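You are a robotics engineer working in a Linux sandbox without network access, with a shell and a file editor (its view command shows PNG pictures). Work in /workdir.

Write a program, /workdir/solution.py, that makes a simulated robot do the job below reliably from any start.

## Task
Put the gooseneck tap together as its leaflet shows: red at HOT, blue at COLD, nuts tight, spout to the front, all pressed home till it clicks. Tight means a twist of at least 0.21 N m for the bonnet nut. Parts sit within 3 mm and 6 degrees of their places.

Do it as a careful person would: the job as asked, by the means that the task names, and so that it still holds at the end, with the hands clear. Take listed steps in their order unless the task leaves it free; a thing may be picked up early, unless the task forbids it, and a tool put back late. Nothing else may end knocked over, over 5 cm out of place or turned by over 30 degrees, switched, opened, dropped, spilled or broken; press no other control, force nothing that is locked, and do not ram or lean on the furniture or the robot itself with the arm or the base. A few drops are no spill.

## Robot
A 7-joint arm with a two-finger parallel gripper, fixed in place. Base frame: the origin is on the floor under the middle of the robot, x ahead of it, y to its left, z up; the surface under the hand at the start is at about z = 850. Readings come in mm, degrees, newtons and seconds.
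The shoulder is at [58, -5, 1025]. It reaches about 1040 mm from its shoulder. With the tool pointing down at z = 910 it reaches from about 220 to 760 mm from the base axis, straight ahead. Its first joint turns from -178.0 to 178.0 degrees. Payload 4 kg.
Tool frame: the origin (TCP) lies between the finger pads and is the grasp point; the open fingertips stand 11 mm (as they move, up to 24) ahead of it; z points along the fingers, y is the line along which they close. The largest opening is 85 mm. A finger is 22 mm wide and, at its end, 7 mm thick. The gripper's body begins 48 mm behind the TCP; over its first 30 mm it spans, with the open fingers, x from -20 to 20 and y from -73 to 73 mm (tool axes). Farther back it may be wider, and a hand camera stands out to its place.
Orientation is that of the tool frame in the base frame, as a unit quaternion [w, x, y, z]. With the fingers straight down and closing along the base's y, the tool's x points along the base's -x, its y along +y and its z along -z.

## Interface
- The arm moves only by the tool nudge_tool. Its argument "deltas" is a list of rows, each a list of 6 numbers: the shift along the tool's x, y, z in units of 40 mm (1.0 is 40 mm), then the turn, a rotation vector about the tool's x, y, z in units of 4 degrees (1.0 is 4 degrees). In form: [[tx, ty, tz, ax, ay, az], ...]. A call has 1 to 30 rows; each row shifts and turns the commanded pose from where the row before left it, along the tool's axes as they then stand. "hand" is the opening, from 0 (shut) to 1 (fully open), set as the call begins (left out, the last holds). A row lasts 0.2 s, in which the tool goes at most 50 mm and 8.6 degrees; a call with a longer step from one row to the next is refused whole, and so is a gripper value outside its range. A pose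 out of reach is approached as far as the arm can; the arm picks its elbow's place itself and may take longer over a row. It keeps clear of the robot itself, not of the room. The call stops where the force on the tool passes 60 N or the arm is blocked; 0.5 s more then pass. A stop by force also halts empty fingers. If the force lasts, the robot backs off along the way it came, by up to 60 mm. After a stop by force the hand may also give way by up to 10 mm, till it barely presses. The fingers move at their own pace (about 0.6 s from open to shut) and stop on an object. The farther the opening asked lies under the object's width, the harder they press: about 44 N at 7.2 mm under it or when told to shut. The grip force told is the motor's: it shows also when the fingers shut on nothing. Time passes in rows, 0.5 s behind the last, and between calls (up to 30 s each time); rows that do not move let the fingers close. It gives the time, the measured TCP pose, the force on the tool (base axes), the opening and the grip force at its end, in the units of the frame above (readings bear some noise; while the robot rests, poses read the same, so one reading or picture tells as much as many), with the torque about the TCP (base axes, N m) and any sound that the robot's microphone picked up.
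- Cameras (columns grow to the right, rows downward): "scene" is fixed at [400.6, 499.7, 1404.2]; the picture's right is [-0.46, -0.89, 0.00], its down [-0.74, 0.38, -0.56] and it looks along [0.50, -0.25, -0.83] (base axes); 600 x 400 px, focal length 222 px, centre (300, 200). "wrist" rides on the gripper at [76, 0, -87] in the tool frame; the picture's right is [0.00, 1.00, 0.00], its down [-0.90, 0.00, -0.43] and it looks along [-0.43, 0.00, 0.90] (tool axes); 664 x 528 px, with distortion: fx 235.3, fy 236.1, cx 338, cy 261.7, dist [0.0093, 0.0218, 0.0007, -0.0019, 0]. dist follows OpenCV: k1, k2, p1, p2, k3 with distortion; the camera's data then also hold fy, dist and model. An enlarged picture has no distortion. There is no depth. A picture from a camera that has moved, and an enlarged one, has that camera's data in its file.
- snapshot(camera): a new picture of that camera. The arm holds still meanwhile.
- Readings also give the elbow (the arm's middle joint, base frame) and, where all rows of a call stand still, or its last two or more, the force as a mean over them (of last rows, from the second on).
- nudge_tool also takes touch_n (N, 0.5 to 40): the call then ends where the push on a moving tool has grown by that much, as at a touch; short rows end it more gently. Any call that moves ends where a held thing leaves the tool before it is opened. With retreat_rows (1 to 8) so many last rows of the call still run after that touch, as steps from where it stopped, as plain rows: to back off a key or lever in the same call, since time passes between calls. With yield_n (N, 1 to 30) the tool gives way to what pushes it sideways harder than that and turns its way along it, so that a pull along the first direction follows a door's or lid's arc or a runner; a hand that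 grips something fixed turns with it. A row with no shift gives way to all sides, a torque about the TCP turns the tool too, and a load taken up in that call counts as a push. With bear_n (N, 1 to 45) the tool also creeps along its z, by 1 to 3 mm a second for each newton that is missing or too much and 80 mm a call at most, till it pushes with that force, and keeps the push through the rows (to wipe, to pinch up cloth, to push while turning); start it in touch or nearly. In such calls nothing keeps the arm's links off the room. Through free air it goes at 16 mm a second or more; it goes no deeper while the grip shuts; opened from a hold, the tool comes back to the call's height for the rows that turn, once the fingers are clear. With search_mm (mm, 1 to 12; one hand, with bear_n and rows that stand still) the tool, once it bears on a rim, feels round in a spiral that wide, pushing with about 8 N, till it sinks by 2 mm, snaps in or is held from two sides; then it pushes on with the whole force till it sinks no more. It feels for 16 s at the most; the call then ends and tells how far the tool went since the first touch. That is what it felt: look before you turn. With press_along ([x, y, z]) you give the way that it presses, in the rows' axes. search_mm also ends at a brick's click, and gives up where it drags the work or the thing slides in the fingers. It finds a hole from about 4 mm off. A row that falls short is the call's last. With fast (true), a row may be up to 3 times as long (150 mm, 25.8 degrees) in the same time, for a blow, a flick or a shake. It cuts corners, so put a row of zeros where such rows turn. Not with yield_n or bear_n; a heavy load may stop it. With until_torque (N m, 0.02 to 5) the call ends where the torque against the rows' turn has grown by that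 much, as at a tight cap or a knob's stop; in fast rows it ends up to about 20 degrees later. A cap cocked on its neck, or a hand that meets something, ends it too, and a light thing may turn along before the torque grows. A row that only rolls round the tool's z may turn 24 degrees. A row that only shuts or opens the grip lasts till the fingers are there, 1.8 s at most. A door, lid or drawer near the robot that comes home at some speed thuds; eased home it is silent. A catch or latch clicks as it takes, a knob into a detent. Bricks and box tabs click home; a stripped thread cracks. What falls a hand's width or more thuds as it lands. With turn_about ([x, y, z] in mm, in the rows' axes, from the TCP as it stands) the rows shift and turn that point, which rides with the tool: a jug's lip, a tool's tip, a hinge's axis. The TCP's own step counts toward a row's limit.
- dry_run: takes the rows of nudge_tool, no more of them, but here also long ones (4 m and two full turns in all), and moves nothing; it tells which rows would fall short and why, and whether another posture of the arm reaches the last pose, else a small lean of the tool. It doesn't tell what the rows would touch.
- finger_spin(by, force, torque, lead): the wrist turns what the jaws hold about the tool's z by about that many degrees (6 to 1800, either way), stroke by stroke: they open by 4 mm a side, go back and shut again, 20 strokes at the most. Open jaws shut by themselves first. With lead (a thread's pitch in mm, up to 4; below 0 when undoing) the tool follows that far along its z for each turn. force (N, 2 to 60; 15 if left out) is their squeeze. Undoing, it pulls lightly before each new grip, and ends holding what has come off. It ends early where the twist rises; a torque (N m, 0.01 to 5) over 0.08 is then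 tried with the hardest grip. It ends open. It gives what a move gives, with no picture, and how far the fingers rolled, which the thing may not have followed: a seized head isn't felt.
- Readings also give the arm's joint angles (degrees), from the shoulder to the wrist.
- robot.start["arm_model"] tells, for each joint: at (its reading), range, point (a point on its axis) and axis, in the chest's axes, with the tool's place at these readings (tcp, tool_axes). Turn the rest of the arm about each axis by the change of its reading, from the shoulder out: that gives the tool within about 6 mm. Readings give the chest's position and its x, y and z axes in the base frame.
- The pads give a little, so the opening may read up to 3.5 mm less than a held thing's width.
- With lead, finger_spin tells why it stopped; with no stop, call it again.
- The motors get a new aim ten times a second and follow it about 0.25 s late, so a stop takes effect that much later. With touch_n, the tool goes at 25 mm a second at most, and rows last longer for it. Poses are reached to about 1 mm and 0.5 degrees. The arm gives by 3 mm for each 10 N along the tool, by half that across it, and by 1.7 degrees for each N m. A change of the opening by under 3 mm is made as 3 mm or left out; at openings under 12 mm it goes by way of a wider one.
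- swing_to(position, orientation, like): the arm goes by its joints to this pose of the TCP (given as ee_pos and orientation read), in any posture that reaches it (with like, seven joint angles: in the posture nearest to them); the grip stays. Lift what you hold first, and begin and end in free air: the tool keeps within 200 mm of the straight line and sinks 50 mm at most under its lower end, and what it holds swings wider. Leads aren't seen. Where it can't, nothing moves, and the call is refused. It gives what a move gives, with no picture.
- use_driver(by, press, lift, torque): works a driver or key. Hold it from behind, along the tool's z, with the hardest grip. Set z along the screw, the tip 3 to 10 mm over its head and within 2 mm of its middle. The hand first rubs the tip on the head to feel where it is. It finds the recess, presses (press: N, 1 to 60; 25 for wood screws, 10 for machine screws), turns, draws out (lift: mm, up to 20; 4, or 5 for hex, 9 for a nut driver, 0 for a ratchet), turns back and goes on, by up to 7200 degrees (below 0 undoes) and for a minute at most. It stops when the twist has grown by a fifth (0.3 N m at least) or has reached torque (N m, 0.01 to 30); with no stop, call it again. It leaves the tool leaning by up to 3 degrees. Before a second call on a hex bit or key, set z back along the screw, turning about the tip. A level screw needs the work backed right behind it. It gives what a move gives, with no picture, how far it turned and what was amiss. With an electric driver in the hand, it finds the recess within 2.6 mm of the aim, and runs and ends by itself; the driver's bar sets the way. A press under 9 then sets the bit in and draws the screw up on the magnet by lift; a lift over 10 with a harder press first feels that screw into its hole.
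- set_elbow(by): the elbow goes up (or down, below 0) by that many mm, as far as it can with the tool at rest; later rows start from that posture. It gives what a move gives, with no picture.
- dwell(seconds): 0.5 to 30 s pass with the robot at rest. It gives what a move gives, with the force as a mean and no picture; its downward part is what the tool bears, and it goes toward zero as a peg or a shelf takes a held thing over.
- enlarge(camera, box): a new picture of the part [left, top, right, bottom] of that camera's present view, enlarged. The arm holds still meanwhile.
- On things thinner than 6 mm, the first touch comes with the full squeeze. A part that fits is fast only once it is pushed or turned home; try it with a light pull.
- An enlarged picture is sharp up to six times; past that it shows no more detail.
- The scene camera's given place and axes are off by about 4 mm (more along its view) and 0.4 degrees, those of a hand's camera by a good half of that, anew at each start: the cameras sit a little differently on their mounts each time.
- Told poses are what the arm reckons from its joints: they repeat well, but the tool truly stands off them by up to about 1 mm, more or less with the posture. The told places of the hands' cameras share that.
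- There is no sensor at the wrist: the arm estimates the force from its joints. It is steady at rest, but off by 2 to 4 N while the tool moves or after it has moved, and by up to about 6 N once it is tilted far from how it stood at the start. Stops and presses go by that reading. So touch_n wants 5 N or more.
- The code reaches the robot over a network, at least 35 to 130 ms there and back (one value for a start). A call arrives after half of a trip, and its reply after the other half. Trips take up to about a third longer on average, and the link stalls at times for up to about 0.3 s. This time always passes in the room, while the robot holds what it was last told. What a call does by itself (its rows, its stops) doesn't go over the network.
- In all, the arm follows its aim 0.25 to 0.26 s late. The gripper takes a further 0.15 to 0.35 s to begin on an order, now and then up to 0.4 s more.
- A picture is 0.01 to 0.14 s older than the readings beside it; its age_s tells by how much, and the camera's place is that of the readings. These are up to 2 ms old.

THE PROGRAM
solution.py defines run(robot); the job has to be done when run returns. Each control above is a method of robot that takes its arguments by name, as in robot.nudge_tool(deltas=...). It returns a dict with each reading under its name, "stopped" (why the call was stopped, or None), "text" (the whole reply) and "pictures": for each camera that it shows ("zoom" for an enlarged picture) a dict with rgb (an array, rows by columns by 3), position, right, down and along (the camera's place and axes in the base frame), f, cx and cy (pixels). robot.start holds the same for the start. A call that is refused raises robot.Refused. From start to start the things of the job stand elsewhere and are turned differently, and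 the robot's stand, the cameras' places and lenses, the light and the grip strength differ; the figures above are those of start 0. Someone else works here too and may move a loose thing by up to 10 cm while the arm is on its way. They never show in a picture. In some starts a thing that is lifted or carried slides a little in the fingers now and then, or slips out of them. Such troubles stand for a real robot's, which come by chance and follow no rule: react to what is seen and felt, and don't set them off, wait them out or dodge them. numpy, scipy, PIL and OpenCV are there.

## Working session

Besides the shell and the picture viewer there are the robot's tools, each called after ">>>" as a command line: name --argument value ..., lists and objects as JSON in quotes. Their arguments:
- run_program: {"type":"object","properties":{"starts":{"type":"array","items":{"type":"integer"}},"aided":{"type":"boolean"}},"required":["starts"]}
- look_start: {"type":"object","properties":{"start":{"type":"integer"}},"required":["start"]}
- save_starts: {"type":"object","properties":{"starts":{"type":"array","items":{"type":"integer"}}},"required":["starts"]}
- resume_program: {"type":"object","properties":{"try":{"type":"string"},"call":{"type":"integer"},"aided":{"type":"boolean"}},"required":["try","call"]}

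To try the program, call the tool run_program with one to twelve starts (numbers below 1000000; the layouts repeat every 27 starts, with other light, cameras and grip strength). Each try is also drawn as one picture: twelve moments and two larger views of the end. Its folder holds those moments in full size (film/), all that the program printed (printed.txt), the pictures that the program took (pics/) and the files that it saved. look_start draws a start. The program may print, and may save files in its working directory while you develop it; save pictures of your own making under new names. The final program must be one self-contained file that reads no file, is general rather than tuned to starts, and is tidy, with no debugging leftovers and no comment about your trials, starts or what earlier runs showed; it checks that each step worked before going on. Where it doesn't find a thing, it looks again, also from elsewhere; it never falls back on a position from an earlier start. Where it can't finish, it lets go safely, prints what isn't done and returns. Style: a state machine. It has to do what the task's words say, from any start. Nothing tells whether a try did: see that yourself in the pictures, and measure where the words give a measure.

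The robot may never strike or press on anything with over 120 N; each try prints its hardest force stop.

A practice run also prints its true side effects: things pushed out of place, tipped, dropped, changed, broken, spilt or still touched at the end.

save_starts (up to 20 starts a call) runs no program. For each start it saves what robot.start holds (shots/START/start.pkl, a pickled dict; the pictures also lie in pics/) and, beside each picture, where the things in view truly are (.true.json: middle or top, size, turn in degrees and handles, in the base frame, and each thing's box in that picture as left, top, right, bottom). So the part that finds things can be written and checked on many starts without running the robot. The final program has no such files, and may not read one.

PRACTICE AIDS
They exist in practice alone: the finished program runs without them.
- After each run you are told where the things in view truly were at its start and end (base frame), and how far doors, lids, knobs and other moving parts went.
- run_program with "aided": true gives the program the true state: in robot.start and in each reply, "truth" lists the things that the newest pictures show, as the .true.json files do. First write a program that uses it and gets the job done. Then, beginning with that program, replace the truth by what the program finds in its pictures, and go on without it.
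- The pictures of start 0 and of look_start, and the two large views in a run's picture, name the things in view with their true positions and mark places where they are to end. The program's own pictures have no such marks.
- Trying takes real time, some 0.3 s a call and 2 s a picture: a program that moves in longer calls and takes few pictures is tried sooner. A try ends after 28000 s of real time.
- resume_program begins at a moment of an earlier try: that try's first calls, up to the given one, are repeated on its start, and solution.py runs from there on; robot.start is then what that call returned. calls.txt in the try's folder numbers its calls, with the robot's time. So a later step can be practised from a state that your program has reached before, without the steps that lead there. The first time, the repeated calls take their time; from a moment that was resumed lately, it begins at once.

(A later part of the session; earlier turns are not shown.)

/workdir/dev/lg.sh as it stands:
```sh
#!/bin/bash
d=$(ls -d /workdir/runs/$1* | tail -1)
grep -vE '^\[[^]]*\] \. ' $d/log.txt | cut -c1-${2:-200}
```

```bash
cd /workdir; dev/lg.sh 023 220
```

```text
[-1 475s] == SURVEY None
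[-1 475s] == NEXT None
[-1 475s] #### step 4 after call 0
[-1 475s] == LOCATE bell cover
[4 479s] confirm bell cover 0.6 [648.4 300.2 877.4] 0.0 0.0 | truth off [-0.6 0.2 0.4] yaw -156.0 tilt 0
[4 480s] == PICK bell cover
[6 487s] plan 0 [-7.89 0. 28.89] -180 45 56.9 93 45
[8 489s] still bell cover 0.69 [0. 0. 0.] [-0.38 0.32 -0.] 0.0
[11 497s] == SET_DOWN bell cover
[12 498s] in hand [(0.78, ([0.3, -0., 0.3]), ([-0., 0., -0.6])), (0.71, ([0.4, -0., 0.5]), ([0., 0.3, -0.7])), (0.62, ([0.7, -0.4, 1.]), ([0.1, 1.3, 0.3]))]
[13 509s] release [553.73 293.13 884.85] 48 93
[17 518s] == LOCATE bell cover
[21 536s] confirm bell cover 0.55 [543.5 297.3 878.5] -60.3 91.5 | truth off [-105.5 -2.7 1.5] yaw -156.0 tilt 0
[21 536s] == PICK bell cover
[23 551s] plan 87 [-11.32 0.03 28.64] -180 56 56.9 20 36
[25 553s] still bell cover 0.59 [0.75 -1.5 0.] [0.61 -1.2 -0.04] -0.26
[28 560s] == SET_DOWN bell cover
[29 562s] in hand [(0.46, ([0.3, 0., 0.5]), ([0., -0.4, -0.])), (0.58, ([-0.2, 0., 1.2]), ([0., -0.6, 0.2])), (0.49, ([-0.4, 0.3, 1.]), ([-0.1, -1.3, -0.4]))]
[30 568s] release [541.6 304.94 894.96] 37 20
[34 577s] == LOCATE bell cover
[38 590s] confirm bell cover 0.63 [542.4 304.1 877.9] 0.2 0.1 | truth off [-106.6 4.1 0.9] yaw -156.0 tilt 0
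[38 590s] == PICK bell cover
[40 599s] plan 0 [0. 0. 32.16] -234 0 56.9 None 0
[42 600s] still bell cover 0.68 [0. 0. 0.] [0.31 0.17 0.] 0.0
[45 606s] == INSERT bell cover
[47 614s] in hand [(0.55, ([0.1, -0.1, -0.2]), ([-0., -0.1, 0.])), (0.56, ([1., 0., -0.9]), ([-0., 0., 0.])), (0.45, ([0.8, -0.4, -0.6]), ([0.6, 0.3, -0.]))]
[48 616s] still tap body 0.46 [0. 0. 0.] [0.05 -0.07 0.] -0.08
[51 620s] at entry [-0.02 -0.08 64.4] 0.2
[52 629s] touch at gap 1.6 [0.25 -0.23 1.6]
[53 632s] pressed to gap 1.2 [-0.78 -0.49 1.2] 0
[56 637s] == CHECK bell cover
[60 643s] confirm tap body 0.74 [576.4 82.7 902.3] -235.9 0.0 | truth off [-0.6 -0.3 17.3] yaw 124.0 tilt 0
[60 644s] check 0.66 [-0.12 -0.24 -0.46] 1.0 0.3 False False
[60 644s] == NEXT bell cover
[60 644s] #### step 5 after call 60
[60 644s] == LOCATE bell cover
[64 652s] confirm bell cover 0.61 [645.6 439.3 877.6] 0.1 0.1 | truth off [-0.4 0.3 0.6] yaw 159.0 tilt 0
[64 652s] == PICK bell cover
[66 657s] plan 38 [2.7 1.96 34.14] -144 12 56.9 None 12
[68 659s] still bell cover 0.69 [0. 0. 0.] [-0.26 -0.09 0.01] -0.01
[71 666s] == INSERT bell cover
[73 675s] in hand [(0.71, ([0.5, -0.2, 0.1]), ([-0.1, -0.1, -2.1])), (0.66, ([1.3, -0.1, -0.]), ([-0., 0.6, -4.1])), (0.59, ([1.5, -0.3, 0.1]), ([-0.4, 1.1, -0.2]))]
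[74 677s] still tap body 0.5 [0. 0.75 0.] [-0.05 0.31 0.] 0.15
[77 681s] at entry [-0.43 -0.05 65.14] 0.2
[79 689s] touch at gap -0.1 [0.56 0.35 -0.06]
[80 692s] pressed to gap -0.3 [0.12 -0.84 -0.26] 0
[83 697s] == CHECK bell cover
[87 703s] confirm tap body 0.71 [576.2 82.8 902.3] -235.8 0.0 | truth off [-0.8 -0.2 17.3] yaw 124.0 tilt 0
[87 703s] check 0.76 [0.73 -0.64 -0.41] 0.8 0.0 False False
[87 703s] == NEXT bell cover
[87 703s] #### step 6 after call 87
[87 703s] == LOCATE pull rod
[91 709s] confirm pull rod 0.71 [508.1 410.2 894.3] -89.3 1.9 | truth off [-0.9 0.2 0.3] yaw -90.0 tilt 2
[91 709s] == PICK pull rod
[93 714s] plan 0 [4.26 -13.1 78.04] -72 45 27 85.5 47
[95 716s] still pull rod 0.83 [0. 0. 0.] [0.21 0.19 -0.] -0.05
[100 726s] == SET_DOWN pull rod
[101 727s] in hand [(0.2, ([-0.2, 0., 0.]), ([0., 0.1, 0.])), (0.68, ([0.5, -0., 0.7]), ([-0., -0.2, -0.6])), (0.47, ([3.8, 0.4, 5.4]), ([-0.3, 3.9, -0.7]))]
[103 736s] release [561.95 310.41 882.34] 40 86
[107 744s] == LOCATE pull rod
[113 754s] confirm pull rod 0.63 [598.7 309.9 860.5] 13.9 85.5 | truth off [89.7 -100.1 -33.5] yaw -90.0 tilt 2
[113 754s] == PICK pull rod
[116 760s] plan 82 [4.34 -13.65 88.38] -252 24 27 None 61
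[118 762s] still pull rod 0.72 [0. 0.75 0.] [-0.36 0.76 -0.01] 0.21
[121 767s] == INSERT pull rod
[125 784s] in hand [(0.52, ([0.4, -0.2, 0.4]), ([0., -0.1, -0.])), (0.49, ([-0.4, -0.2, 1.5]), ([-0., 0.1, 0.])), (0.46, ([-0.4, -0.7, 1.6]), ([0.3, 0.1, -0.4]))]
[126 787s] still tap body 0.6 [0.75 0. 0.] [0.5 0.06 0.] -0.04
[129 792s] at entry [0.38 0.22 27.5] 0.1
[130 798s] touch at gap 0.7 [-0.26 0.63 0.7]
[131 801s] pressed to gap 0.4 [-0.33 -1.52 0.45] 0
[134 809s] == CHECK pull rod
[140 817s] confirm tap body 0.67 [576.4 82.9 902.3] -236.0 0.0 | truth off [-0.6 -0.1 17.3] yaw 124.0 tilt 0
[140 818s] check 0.78 [-0.08 0.55 0.47] 0.2 0.0 False False
[140 818s] == NEXT pull rod
[140 818s] #### step 7 after call 140
[140 818s] == LOCATE spout
[144 824s] confirm spout 0.84 [628.5 -269.6 923.4] -1.8 1.9 | truth off [-0.5 0.4 -0.6] yaw -2.0 tilt 2
[144 824s] == PICK spout
[146 829s] plan 61 [-9.53 0. 98.53] -180 45 27.9 93 45
[148 830s] still spout 0.81 [0. 0. 0.] [-0.24 0.09 -0.] -0.06
[150 834s] !! SETBACK PICK spout the fingers have not got the spout
[150 834s] == RECOVER spout
[153 836s] == LOCATE spout
[157 841s] confirm spout 0.86 [628.6 -269.5 923.5] -1.2 1.8 | truth off [-0.4 0.5 -0.5] yaw -2.0 tilt 2
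[157 841s] == PICK spout
[159 845s] plan 12 [0. 0. 102.47] 90 0 27.9 None 2
[161 847s] still spout 0.8 [0. 0. 0.] [0.18 -0.13 -0.] -0.0
[166 860s] == INSERT spout
[168 867s] in hand [(0.73, ([-0.1, 0., 0.2]), ([0.1, -0., -0.4])), (0.67, ([0., 0., 0.4]), ([0.1, 0., -0.3])), (0.58, ([0.2, -0.4, 0.4]), ([0.2, 0.1, -0.2]))]
[169 869s] still tap body 0.54 [0. 0. 0.] [0.01 0.19 -0.] 0.04
[172 875s] at entry [-0.18 -0.23 25.96] 0.3
[174 880s] touch at gap 1.1 [-0.35 0.49 1.06]
[177 889s] pressed to gap -9.0 [-1.22 -2.38 -9.01] 1
[180 896s] == CHECK spout
[184 903s] confirm tap body 0.58 [576.2 82.8 910.2] -235.9 0.0 | truth off [-0.8 -0.2 25.2] yaw 124.0 tilt 0
[184 903s] check 0.76 [-0.04 0.26 -0.44] 0.1 0.0 True False
[184 903s] == NEXT spout
[184 903s] #### step 8 after call 184
[184 903s] == LOCATE cross handle
[188 910s] confirm cross handle 0.63 [427.8 -139.8 863.] 21.3 6.0 | truth off [-0.2 0.2 -0.] yaw 21.0 tilt 6
[188 910s] == PICK cross handle
[190 915s] plan 16 [-5.65 -5.65 33.54] -135 45 47.8 77 41
[192 918s] still cross handle 0.61 [0. 0. 0.] [0.17 -0.28 0.] 0.19
[194 920s] !! SETBACK PICK cross handle the fingers have not got the cross handle
[194 920s] == RECOVER cross handle
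[197 924s] == LOCATE cross handle
[201 928s] confirm cross handle 0.61 [427.4 -140. 863.6] 21.3 5.9 | truth off [-0.6 0. 0.6] yaw 21.0 tilt 6
[201 928s] == PICK cross handle
[203 932s] plan 25 [0. 0. 31.3] -135 0 47.8 None 6
[205 934s] still cross handle 0.72 [0. 0. 0.] [0.23 0.04 -0.] -0.16
[208 939s] == INSERT cross handle
[210 944s] in hand [(0.68, ([-0.4, -0.1, -0.1]), ([-0., 0.2, -0.1])), (0.61, ([-0.5, -0.1, 0.1]), ([-0., 0.3, -0.2])), (0.53, ([-0.4, -0.1, 0.2]), ([-0.2, 0.6, -0.4]))]
[211 947s] still tap body 0.62 [0.75 0. 0.] [0.56 0.11 0.] 0.0
[214 952s] at entry [-0.24 -0.76 17.32] 0.3
[216 959s] touch at gap 1.7 [0.25 -0. 1.72]
[217 962s] pressed to gap 0.6 [-0.28 0.1 0.62] 1
[220 969s] == CHECK cross handle
[224 976s] confirm tap body 0.6 [589.9 91.8 940.3] -236.0 0.0 | truth off [12.9 8.8 55.3] yaw 124.0 tilt 0
[224 977s] check 0.66 [-0.19 -0.18 -0.47] 0.2 0.5 True False
[224 977s] == NEXT cross handle
[224 977s] #### step 9 after call 224
[224 977s] == LOCATE cross handle
[229 988s] confirm cross handle 0.7 [504.4 -197.8 867.5] 0.1 0.0 | truth off [-0.6 0.2 0.5] yaw -91.0 tilt 0
[229 988s] == PICK cross handle
[232 990s] plan 6 [0. 0. 26.3] 45 0 47.8 None 0
[234 992s] still cross handle 0.62 [0. 0. 0.] [0.19 -0.28 -0.] -0.72
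[237 998s] == INSERT cross handle
[240 1008s] in hand [(0.59, ([0.1, -0.2, -0.1]), ([-0.1, 0., 0.4])), (0.51, ([0.3, -0.2, -0.2]), ([-0.1, 0.1, 0.4])), (0.42, ([0.3, -0.2, -0.2]), ([-0.4, 0.2, 0.5]))]
[241 1011s] still tap body 0.6 [0.75 0.75 0.] [0.58 0.36 0.] -0.07
[244 1017s] at entry [-0.47 0.2 17.15] 0.2
[245 1020s] touch at gap 1.4 [-0.36 -0.01 1.35]
[246 1023s] pressed to gap 0.4 [-0.33 0.08 0.35] 1
[249 1029s] == CHECK cross handle
[253 1036s] confirm tap body 0.64 [589.9 91.8 940.3] -235.9 0.0 | truth off [12.9 8.8 55.3] yaw 124.0 tilt 0
[253 1037s] check 0.59 [0.06 -0.08 0.32] 0.2 0.6 True False
[253 1037s] == NEXT cross handle
[253 1037s] #### step 10 after call 253
[253 1037s] == LOCATE hot button
[257 1047s] confirm hot button 0.78 [635.1 -350.5 862.9] -0.0 0.0 | truth off [0.1 0.5 0.9] yaw 153.0 tilt 0
[257 1047s] == PICK hot button
[259 1054s] plan 35 [2.98 -2.16 32.81] -216 6 31 None 6
[261 1057s] still hot button 0.8 [0. 0. 0.] [0.24 -0. -0.] 0.0
[264 1062s] == INSERT hot button
[266 1069s] in hand [(0.68, ([-0.2, -0.1, -0.1]), ([-0., 0., -0.3])), (0.6, ([-0.3, -0.1, 0.]), ([-0., -0., -2.2])), (0.55, ([-0.3, -0., 0.]), ([-0.4, -0., -0.1]))]
[267 1071s] still tap body 0.5 [0. 0. 0.] [0.26 0.1 -0.] 0.05
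[270 1077s] at entry [0.61 0.27 9.87] 0.1
[272 1081s] touch at gap 1.8 [-0.08 0.36 1.77]
[273 1085s] pressed to gap 0.5 [0.17 -0.15 0.46] 1
[276 1090s] == CHECK hot button
[280 1099s] confirm tap body 0.59 [589.9 91.9 940.3] -236.0 0.0 | truth off [12.9 8.9 55.3] yaw 124.0 tilt 0
[280 1100s] check 0.69 [0.07 -0.02 0.28] 0.3 0.0 True False
[280 1100s] == NEXT hot button
[280 1100s] #### step 11 after call 280
[280 1100s] == LOCATE cold button
[284 1111s] confirm cold button 0.84 [494.2 -348.5 862.9] -0.0 0.0 | truth off [0.2 0.5 0.9] yaw 77.0 tilt 0
[284 1111s] == PICK cold button
[286 1116s] plan 21 [0. 0. 31.81] -234 0 31 None 0
[288 1119s] still cold button 0.7 [0. 0. 0.] [0.03 -0.01 -0.] 0.0
[291 1124s] == INSERT cold button
[293 1133s] in hand [(0.79, ([0.3, 0.2, 0.1]), ([0., -0., -0.])), (0.73, ([0.3, 0.2, 0.1]), ([0., 0., -0.2])), (0.64, ([0.4, 0.1, 0.1]), ([0.1, 0.2, -0.]))]
[294 1136s] still tap body 0.66 [0. 0. 0.] [0.16 -0.11 -0.01] -0.02
[297 1141s] at entry [-0.17 0.16 9.04] 0.2
[298 1144s] touch at gap 1.4 [-0.07 -0.03 1.44]
[299 1148s] pressed to gap 0.0 [0.29 0.09 0.04] 1
[302 1153s] == CHECK cold button
[306 1161s] confirm tap body 0.6 [589.9 91.8 940.3] -235.9 0.0 | truth off [12.9 8.8 55.3] yaw 124.0 tilt 0
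[306 1161s] check 0.75 [-0.05 0.02 0.47] 0.1 0.0 True False
[306 1161s] == NEXT cold button
[306 1161s] #### step 12 after call 306
[306 1161s] == INSPECT cold button
[310 1173s] confirm tap body 0.65 [589.6 91.9 940.3] -235.9 0.0 | truth off [12.6 8.9 55.3] yaw 124.0 tilt 0
[310 1173s] finished
```

View /workdir/runs/023_start28/film.png

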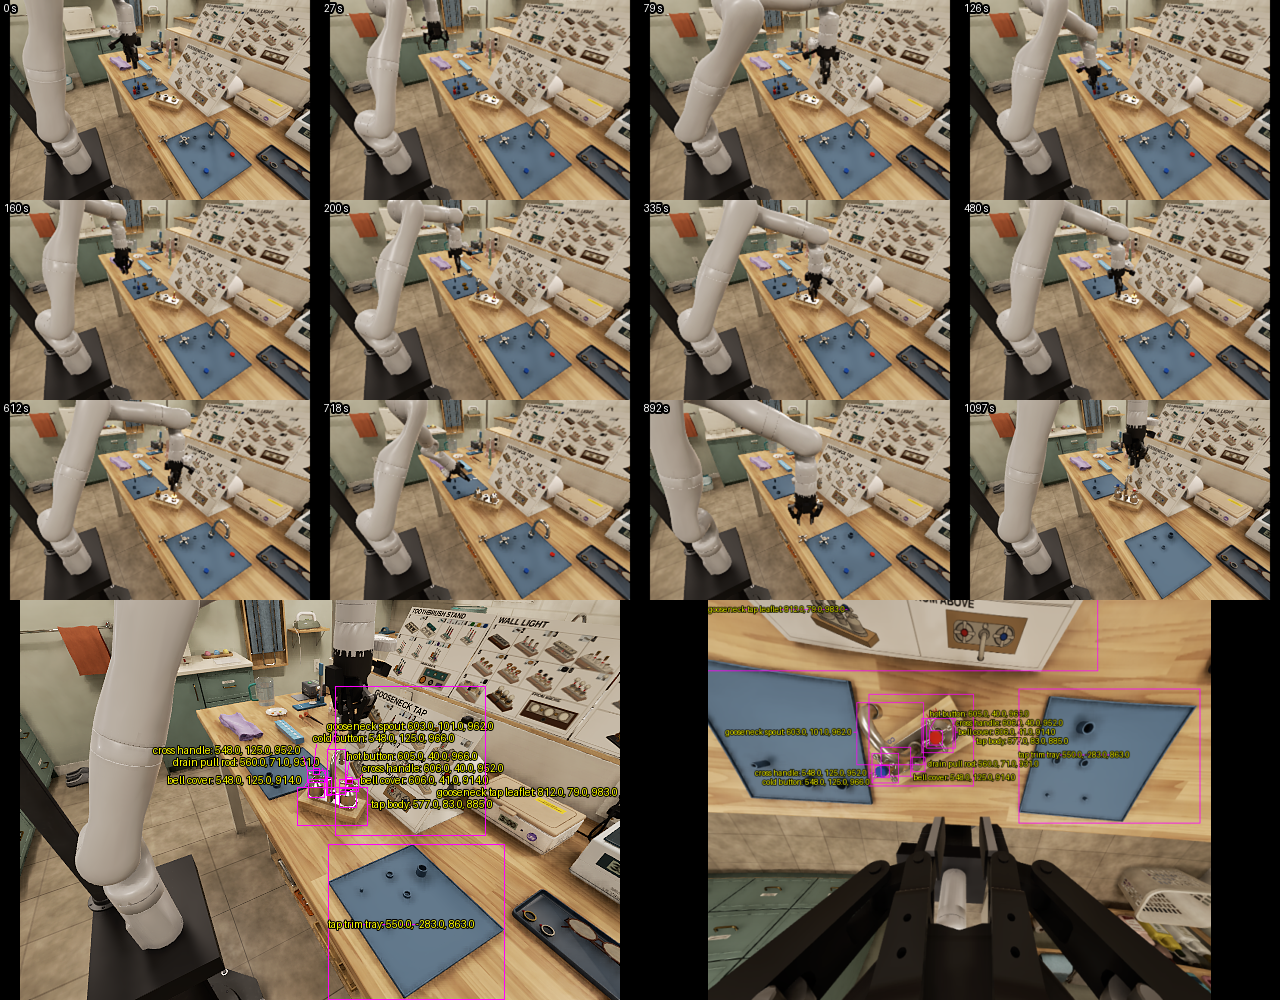

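```bash
cd /workdir; grep -E '^\[(14[5-9]|15[0-3]|19[0-7]|17[3-9]) ' runs/023_start28/log.txt | cut -c1-260; cat src/b_models.py
```

```text
[145 826s] . nudge_ {deltas: 2, hand: 0.33} p=[545.6 -274.3 1043.7] yaw=-232 tilt=0.3 F=[-0.1 -1.7 -0.2] M=[0.29 -0.16 -0.19] w=28.3/0.1 q=[-20 36 20 58 -11 88 -15] 
[146 829s] . nudge_ {deltas: 15} p=[620.8 -237.8 1034.2] yaw=-182 tilt=44.8 F=[-1.7 0.7 -1.2] M=[0.06 -0.24 -0.09] w=28.3/0.0 q=[-52 23 -23 100 -37 25 60] 
[146 829s] plan 61 [-9.53 0. 98.53] -180 45 27.9 93 45
[147 830s] . nudge_ {deltas: 2, touch_n: 8} p=[620.9 -237.7 1031.8] yaw=-182 tilt=44.8 F=[-3.1 -0.3 -0.5] M=[0.15 -0.36 0.03] w=28.3/0.1 q=[-52 23 -23 100 -37 24 61] 
[148 830s] . picture [629. -270. 923.] 88 from [614. -243. 1147.]
[148 830s] still spout 0.81 [0. 0. 0.] [-0.24 0.09 -0.] -0.06
[149 833s] . nudge_ {deltas: 21, touch_n: 8} p=[620.3 -237. 1014.] yaw=-182 tilt=44.9 F=[-3.2 -0.8 -1.8] M=[0.19 -0.55 0.03] w=28.3/0.1 q=[-53 25 -25 102 -39 20 64] stopped in row 8: the force on the tool changed by as much a 
[150 834s] . nudge_ {deltas: 2} p=[620. -237.7 1014.5] yaw=-182 tilt=44.9 F=[-3.3 -1. -2.9] M=[0.22 -0.63 0.02] w=28.3/0.1 q=[-53 24 -25 102 -39 21 64] 
[150 834s] !! SETBACK PICK spout the fingers have not got the spout
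[150 834s] == RECOVER spout
[151 835s] . nudge_ {deltas: 2} p=[620. -237.6 1014.6] yaw=-182 tilt=44.9 F=[-3.2 -1. -2.9] M=[0.21 -0.62 0.02] w=28.3/0.0 q=[-53 24 -25 102 -39 21 64] 
[152 836s] . nudge_ {deltas: 2, hand: 0.33} p=[620. -237.6 1014.5] yaw=-182 tilt=44.9 F=[-3.3 -1. -2.9] M=[0.22 -0.63 0.02] w=28.3/0.1 q=[-53 24 -25 102 -39 21 64] 
[153 836s] . nudge_ {deltas: 3} p=[620.2 -237.8 1034.6] yaw=-182 tilt=44.9 F=[-1.9 -1.6 -3.5] M=[0.35 -0.51 0.14] w=28.3/0.1 q=[-52 23 -23 100 -37 24 61] 
[153 836s] == LOCATE spout
[173 876s] . nudge_ {deltas: 2} p=[575.5 83. 1020.1] yaw=-146 tilt=0.2 F=[-1.2 -0.1 -2.5] M=[-0.05 -0.12 -0.09] w=14.8/43.3 q=[6 31 -4 70 2 80 23] 
[174 880s] . nudge_ {deltas: 12, touch_n: 6} p=[575.9 82.6 996.8] yaw=-146 tilt=0.1 F=[0. -1.5 -0.1] M=[-0.07 -0.25 -0.1] w=14.8/42.6 q=[6 31 -4 73 2 76 23] stopped in row 12: the force on the tool changed by as much 
[174 880s] touch at gap 1.1 [-0.35 0.49 1.06]
[175 883s] . nudge_ {deltas: 4, bear_n: 22.0} p=[576.4 82.7 996.6] yaw=-146 tilt=0.2 F=[-3.9 -2.2 21.3] M=[-0.12 0.13 -0.1] w=14.8/42.6 q=[6 32 -4 73 2 76 23] 
[176 886s] . nudge_ {deltas: 4, bear_n: 30.0} p=[576.4 82.8 996.5] yaw=-146 tilt=0.6 F=[-3.9 -1.9 28.] M=[-0.1 0.07 -0.08] w=14.8/42.3 q=[6 31 -4 74 2 75 23] 
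[177 889s] . nudge_ {deltas: 4, bear_n: 38.0} p=[576.9 82.5 986.7] yaw=-147 tilt=1.1 F=[-4.7 -0.8 26.9] M=[-0.13 -0.01 -0.21] w=14.8/42.3 q=[6 31 -4 75 2 73 23] ['heard: snap']
[177 889s] pressed to gap -9.0 [-1.22 -2.38 -9.01] 1
[178 892s] . nudge_ {deltas: 4, bear_n: 1.5} p=[577. 82.6 986.7] yaw=-147 tilt=0.6 F=[1.5 1.3 1.3] M=[-0.09 -0.43 -0.26] w=14.8/42.8 q=[6 32 -4 75 2 73 23] 
[179 895s] . nudge_ {deltas: 2, hand: 0.26} p=[577. 82.6 986.7] yaw=-147 tilt=0.6 F=[-0.7 1.3 -1.4] M=[-0.22 -0.13 -0.24] w=22.1/0.0 q=[6 32 -4 75 2 73 23] 
[190 915s] . nudge_ {deltas: 12} p=[423.5 -145. 964.4] yaw=-114 tilt=41.1 F=[-1.3 -2.4 -0.2] M=[0.39 -0.19 -0.21] w=48.0/0.0 q=[-61 26 -14 105 -35 68 134] 
[190 915s] plan 16 [-5.65 -5.65 33.54] -135 45 47.8 77 41
[191 917s] . nudge_ {deltas: 11, touch_n: 8} p=[422.9 -144.6 914.4] yaw=-114 tilt=41.1 F=[-3.1 -1. 0.5] M=[0.1 -0.3 -0.45] w=48.0/0.0 q=[-61 32 -15 109 -36 61 139] 
[192 917s] . picture [428. -140. 863.] 36 from [417. -140. 1029.]
[192 918s] still cross handle 0.61 [0. 0. 0.] [0.17 -0.28 0.] 0.19
[193 919s] . nudge_ {deltas: 9, touch_n: 8} p=[423.6 -144.9 884.4] yaw=-113 tilt=41.1 F=[-1.6 -1.5 1.1] M=[0.2 -0.12 -0.24] w=48.0/0.1 q=[-61 35 -15 110 -36 57 142] 
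[194 920s] . nudge_ {deltas: 2, hand: 0.0} p=[423.5 -145.3 887.] yaw=-113 tilt=41.2 F=[-5. -0.1 5.9] M=[0.16 -0.29 -0.51] w=18.8/42.9 q=[-61 35 -15 110 -36 58 142] 
[194 920s] !! SETBACK PICK cross handle the fingers have not got the cross handle
[194 920s] == RECOVER cross handle
[195 921s] . nudge_ {deltas: 2} p=[423.6 -145.3 887.] yaw=-113 tilt=41.2 F=[-4.9 -0.2 5.8] M=[0.18 -0.3 -0.52] w=18.8/42.4 q=[-61 35 -15 110 -36 58 142] 
[196 923s] . nudge_ {deltas: 2, hand: 0.49} p=[423.5 -145.3 887.] yaw=-113 tilt=41.1 F=[-3.8 0.1 0.1] M=[0.1 -0.33 -0.53] w=42.0/0.0 q=[-61 35 -15 110 -36 57 142] 
[197 924s] . nudge_ {deltas: 7} p=[424.1 -145.2 962.3] yaw=-113 tilt=41.1 F=[-1. -1.9 -1.8] M=[0.41 -0.3 -0.35] w=42.0/0.2 q=[-61 27 -15 105 -35 68 134] 
[197 924s] == LOCATE cross handle


# ---------------------------------------------------------------------------------------------
# The parts of the tap, and the hand. A part's z axis points up when it is assembled. The tap
# body's x runs from HOT to COLD, and its front is toward -y.
# ---------------------------------------------------------------------------------------------

SEAT_SPACING = 51
GUIDE_OFFSET = 20.5
TABLE_HEIGHT = 850
WHOLE_BENCH = (530, 110), (260, 600)    # the middle and half the size of the area in which things are looked for
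TRAY_FLOOR, TRAY_RIM = 5, 8


def body_shape():
    seat = [(15, 40), (15, 58), (12.4, 58), (12.4, 70), (9.7, 70), (9.7, 42)]
    solids = [Turned(seat, (3, 4), at=(side * SEAT_SPACING, 0, 0)) for side in (-1, 1)]
    solids += [Turned([(14, 40), (14, 64), (9.4, 64), (8.4, 63), (8.4, 42)], (1, 3)),
               Turned([(5.9, 40), (5.9, 66), (3.9, 66), (2.7, 65), (2.7, 42)], (1, 3), at=(0, GUIDE_OFFSET, 0)),
               Box((-95, 95), (-45, 45), (0, 27.5)), Box((-70, 60), (-25, 25), (27.5, 39))]
    plate = [polyline([(-64, y, 40), (50, y, 40)], 3) for y in (-26, 26)] + [polyline([(-78, -12, 40), (-78, 12, 40)], 3)]
    block = polyline([(-95, -45, 28), (95, -45, 28), (95, 45, 28), (-95, 45, 28), (-95, -45, 28)], 6)
    return Shape(solids, plate + [block])


def cartridge_shape(colour):
    lugs = [Turned([(1.7, 8.7), (1.7, 12.1)], (1,), at=(0, 0, 27.2), axis=side * Y_AXIS, sides=4, paint=colour)
            for side in (-1, 1)]
    return Shape([Turned([(8, 0), (9, 1), (9, 7.8), (9, 18.8), (9, 30.8)], (1, 2, 3, 4), paint=colour),
                  Turned([(4, 30.8), (4, 60.9), (2.9, 62)], (1, 2))] + lugs)


def handle_shape():
    arm = [(3.8, 9), (3.4, 18.3), (4.5, 21), (4.5, 24.7), (3.3, 27.6)]
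    hub = Turned([(4.2, 13), (4.2, 0), (9.5, 0), (9.5, 24), (6.5, 24), (5.4, 23), (5.4, 18)], (1, 2, 3, 4, 5), paint="metal")
    return Shape([hub] + [Turned(arm, (2,), (0, 0, 12.7), level(a), paint="metal") for a in (0., 90., 180., 270.)])


def spout_shape():
    bend = [np.array([0, 34.2 * (np.cos(a) - 1), 97 + 34.2 * np.sin(a)]) for a in np.linspace(0, np.pi, 10)]
    solids = [Turned([(8, 0), (8, 22), (13, 22), (13, 27), (10.6, 30), (7.4, 30), (7.4, 97)], (3, 4)),
              Turned([(9.4, 78.6), (9.4, 90.6), (7.4, 90.6), (7.4, 97)], (0, 1), at=(0, -68.4, 0))]
    return Shape(solids + [Turned([(7.4, 0), (7.4, norm(b - a))], at=a, axis=b - a, paint="metal")
                           for a, b in zip(bend[:-1], bend[1:])])


def button_shape(colour):
    return Shape([Turned([(4.1, 0), (4.9, 1), (4.9, 6), (9, 6), (9, 13.5), (7.5, 15)], (0, 3, 4, 5), paint=colour)])


def rim_shape():
    walls = [Box((s * 127.5, s * 130), (-125, 125), (0, TRAY_RIM)) for s in (-1, 1)]
    walls += [Box((-130, 130), (s * 122.5, s * 125), (0, TRAY_RIM)) for s in (-1, 1)]
    around = np.array([(-1, -1, 1), (1, -1, 1), (1, 1, 1), (-1, 1, 1), (-1, -1, 1)])
    return Shape(walls, [polyline(around * (130, 125, TRAY_RIM), 3)], spacing=2)


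def leaflet_shape():
    """A board on a stand. It faces -x, and its origin is the middle of its foot."""
    board = Pose((0, 0, 0), rot(Y_AXIS * 30))
    outline = [board @ corner for corner in ((0, -210, 0), (0, -210, 305), (0, 210, 305), (0, 210, 0), (0, -210, 0))]
    return Shape([Box((0.5, 8), (-210, 210), (0, 305), board)], [polyline(outline, 10)], spacing=10)


BODY = body_shape()
NUT = Shape([Turned([(15, 0), (15, 10.7)], (0, 1), sides=6),
             Turned([(14.8, 10.7), (14.8, 14.3), (5, 14.3), (5, 10.8)], (1, 2), paint="metal")],
            [Turned([(12.5, 0), (12.5, 1)]).ring(12.5, 0)])
BELL = Shape([Turned([(4.8, 42), (9, 42), (19.5, 31), (19.5, 0), (23.2, 0), (23.2, 2.9), (21.7, 5), (21.7, 32.4), (10.9, 45),
                      (4.8, 45), (4.8, 42)], (3, 4, 7, 8, 9), paint="metal")])
ROD = Shape([Turned([(2.1, 0), (2.1, 59.6), (5, 59.7), (7, 61.6), (7, 75.7), (5, 77.8)], (0, 3, 4, 5), paint="metal")])
HANDLE, SPOUT = handle_shape(), spout_shape()
LEAFLET, RIM = leaflet_shape(), rim_shape()


ALL_ROUND = tuple(range(0, 360, 18))


@dataclass(eq=False)
class Hold:
    """A way for the fingers to close on a part."""
    width: float                 # between the fingers
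    span: tuple                  # the heights between which they may touch it
    sides: tuple = ALL_ROUND     # the headings of the hand, in the part's frame
    cost: float = 0              # how much less sure it is than the part's best hold

    @property
    def centre(self):
        return UP * np.mean(self.span)


@dataclass(eq=False)
class Kind:
    """What is known of a kind of part. Heights are along its own axis."""
    name: str
    shape: Shape
    period: int                  # the least turn about its axis that leaves its outline the same; 0 if it is round
    sketch: Shape = None         # a simpler shape to look for at first
    likenesses: tuple = (0,)     # the turns at which it looks much the same
    tumbles: tuple = ()          # the tilts and rolls at which it can come to rest, other than upright
    releases: tuple = ()         # the tilts at which it may be let go, to settle into one of its rests
    holds: tuple = ()            # none if it is not to be moved
    seat: float = 0              # the height of its origin in the assembled tap
    entry: float = 0             # how far over that it first reaches its seat
    engaged: float = 0           # and how far over it, it is surely past all rims
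    seatings: tuple = ALL_ROUND  # the turns at which it goes in
    press: float = 0             # the force that brings it home
    clicks: bool = False
    play: float = 0              # how far its top may lean off the axis of its seat
    flat_top: bool = False       # whether the fingertips can press it home
    holder: tuple = ()           # the tray and the place on it in which it is kept, if it can't stand by itself
    sidestep: float = 0          # how far to the front it has to come down, to pass the rod's knob

    def rests(self):
        """The poses in which it can rest, upright first."""
        return [self.shape.resting(rot(Y_AXIS * tilt) @ rot(UP * roll)) for tilt, roll in ((0, 0),) + self.tumbles]

    def headings(self, rest, step):
        """The rest, turned to all headings that look different."""
        period = 360 if 1 < rest.tilt < 179 else self.period
        count = max(1, int(period / step))
        return [spun(k * period / count) @ rest for k in range(count)]


def tray_kind(name, holders):
    """Each holder on the tray is given by its x and y, its outer and inner radius, and the height of its top."""
    solids = [Turned([(outer, TRAY_FLOOR), (outer, top), (inner, top), (inner, TRAY_FLOOR + 1)],
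                     (1, 2) if inner else (1,), at=(x, y, 0)) for x, y, outer, inner, top in holders]
    return Kind(name, Shape([Placed(RIM, Pose())] + solids), 180, sketch=RIM, likenesses=(0, 90, 180, 270))


def cartridge_kind(name, colour):
    return Kind(name, cartridge_shape(colour), 180, tumbles=((90, 0),), releases=(0, 90), holds=(Hold(7.8, (38, 61)),),
                seat=42, entry=28, engaged=25, seatings=(0, 180), press=28, flat_top=True)


def button_kind(name, colour):
    return Kind(name, button_shape(colour), 0, tumbles=((50.6, 0), (90, 0), (180, 0)), releases=(0, 90, 180),
                holds=(Hold(18, (7.3, 13.5)),), seat=108, entry=6, engaged=3.5, press=25, clicks=True, flat_top=True)


BODY_KIND = Kind("tap body", BODY, 360, likenesses=(0, 180))
PARTS_TRAY = tray_kind("parts tray", [(5, -75, 12.8, 9.5, 16.5), (75, -75, 12.8, 9.5, 16.5), (-70, -40, 6, 2.6, 28)])
TRIM_TRAY = tray_kind("trim tray", [(-80, 10, 8.7, 5.5, 11), (-20, 10, 8.7, 5.5, 11), (-75, -72, 3.5, 0, 9),
                                    (15, -72, 3.5, 0, 9), (-50, 78, 11, 8.5, 26)])
HOT_CARTRIDGE, COLD_CARTRIDGE = cartridge_kind("hot cartridge", "red"), cartridge_kind("cold cartridge", "blue")
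HOT_BUTTON, COLD_BUTTON = button_kind("hot button", "red"), button_kind("cold button", "blue")
NUT_HOLD = Hold(30, (1.5, 10.5), tuple(range(30, 360, 60)))
NUT_KIND = Kind("bonnet nut", NUT, 60, tumbles=((90, 0), (180, 0)), releases=(0, 25, 45, 90, 180),
                holds=(NUT_HOLD, Hold(34.4, (1.5, 10.5), tuple(range(0, 360, 60)), 30)), seat=62, entry=42, engaged=11)
BELL_KIND = Kind("bell cover", BELL, 0, tumbles=((93, 0), (131, 0), (180, 0)), releases=(0, 20, 93, 180),
                 holds=(Hold(43.9, (10, 32)),), seat=42, entry=62, engaged=5, press=20, play=1)
ROD_KIND = Kind("pull rod", ROD, 0, tumbles=((85.5, 0),), releases=(85.5,), holds=(Hold(14, (61.5, 75.5)),),
                seat=42, entry=24, engaged=15, press=15, play=4.5, holder=(PARTS_TRAY, (-70, -40, TRAY_FLOOR)))
SPOUT_KIND = Kind("spout", SPOUT, 360, tumbles=((93, 0), (93, 180)), releases=(0, 93),
                  holds=(Hold(14.9, (78, 100), (90, 270)), Hold(14.9, (78, 100), (0, 180), 60)),
                  seat=42, entry=22, engaged=16, seatings=(0,), press=45, clicks=True, sidestep=6,
                  holder=(TRIM_TRAY, (-50, 78, TRAY_FLOOR)))
HANDLE_KIND = Kind("cross handle", HANDLE, 90, tumbles=((40, 45), (145, 45), (180, 0)), releases=(0, 35, 77, 180),
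                   holds=(Hold(34.8, (3, 17), (45, 135, 225, 315)), Hold(55.2, (9.5, 16), (0, 90, 180, 270), 60)),
                   seat=90, entry=14, engaged=9, seatings=(0, 90, 180, 270), press=30, clicks=True, flat_top=True)

HOT, COLD, CENTRE, GUIDE = (-SEAT_SPACING, 0), (SEAT_SPACING, 0), (0, 0), (0, GUIDE_OFFSET)
STEPS = [(HOT_CARTRIDGE, HOT), (COLD_CARTRIDGE, COLD), (NUT_KIND, HOT), (NUT_KIND, COLD),
         (BELL_KIND, HOT), (BELL_KIND, COLD), (ROD_KIND, GUIDE), (SPOUT_KIND, CENTRE),
         (HANDLE_KIND, HOT), (HANDLE_KIND, COLD), (HOT_BUTTON, HOT), (COLD_BUTTON, COLD)]

MOUNT = Pose((76, 0, -86.5), np.array([[0, 1, 0], [-.90032, 0, -.43523], [-.43523, 0, .90032]]).T)
FULL_OPENING = 85
PAD_HALF_WIDTH = 11


def fingertip(opening):
    """How far the fingertips stand ahead of the TCP; they move on an arc."""
    return np.sqrt(57.5 ** 2 - (opening / 2 - 5.7) ** 2) - 33


class Hand:
    """The gripper, its camera and the wrist as boxes in the tool frame."""

    def __init__(self, opening):
        w, tip = opening / 2, fingertip(opening)
        self.solids = [Box((-20, 20), (-38, 38), (-80, -48)), Box((-38, 38), (-38, 38), (-140, -76)),
                       Box((-58, -30), (-17, 17), (-135, -98)), Box((-47, 47), (-47, 47), (-355, -136)),
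                       Box((-22, 22), (-22, 22), (-25, 1), MOUNT),
                       Box((30, 85), (-12, 12), (-135, -98)), Box((40, 100), (-47, 47), (-185, -140))]
        for s in (-1, 1):
            self.solids += [Box((-11, 11), (s * w, s * (w + 7.5)), (tip - 38, tip)),
                            Box((-8, 8), (s * w, s * (w + 16)), (tip - 38, tip - 7)),
                            Box((-14, 14), (s * w, s * (w + 24)), (tip - 55, tip - 32)),
                            Box((-20, 20), (s * w, s * min(w + 34, 73)), (-80, tip - 44)),
                            Box((-14, 14), (s * 30, s * 70), (-92, tip - 64))]
        self.corners = np.vstack([b.corners for b in self.solids])
        self.axes = np.hstack([b.frame.R for b in self.solids])
        self.centres = np.hstack([b.frame.p @ b.frame.R for b in self.solids])
        self.halves = np.hstack([b.half for b in self.solids])
        self.middle, self.radius = np.zeros(3), 120

    def contains(self, points):
        return np.any([b.contains(points) for b in self.solids], 0)

    def distance(self, points):
        """The least distance of these points from the hand; below zero inside of it."""
        if not len(points):
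            return np.inf
        beyond = (np.abs(points @ self.axes - self.centres) - self.halves).reshape(-1, 3)
        worst = np.maximum(np.maximum(beyond[:, 0], beyond[:, 1]), beyond[:, 2])
        least = worst.min()
        return least if least <= 0 else norm(np.maximum(beyond[worst <= least * 1.74], 0)).min()


@functools.lru_cache(None)
def hand_at(opening):
    return Hand(opening)
```

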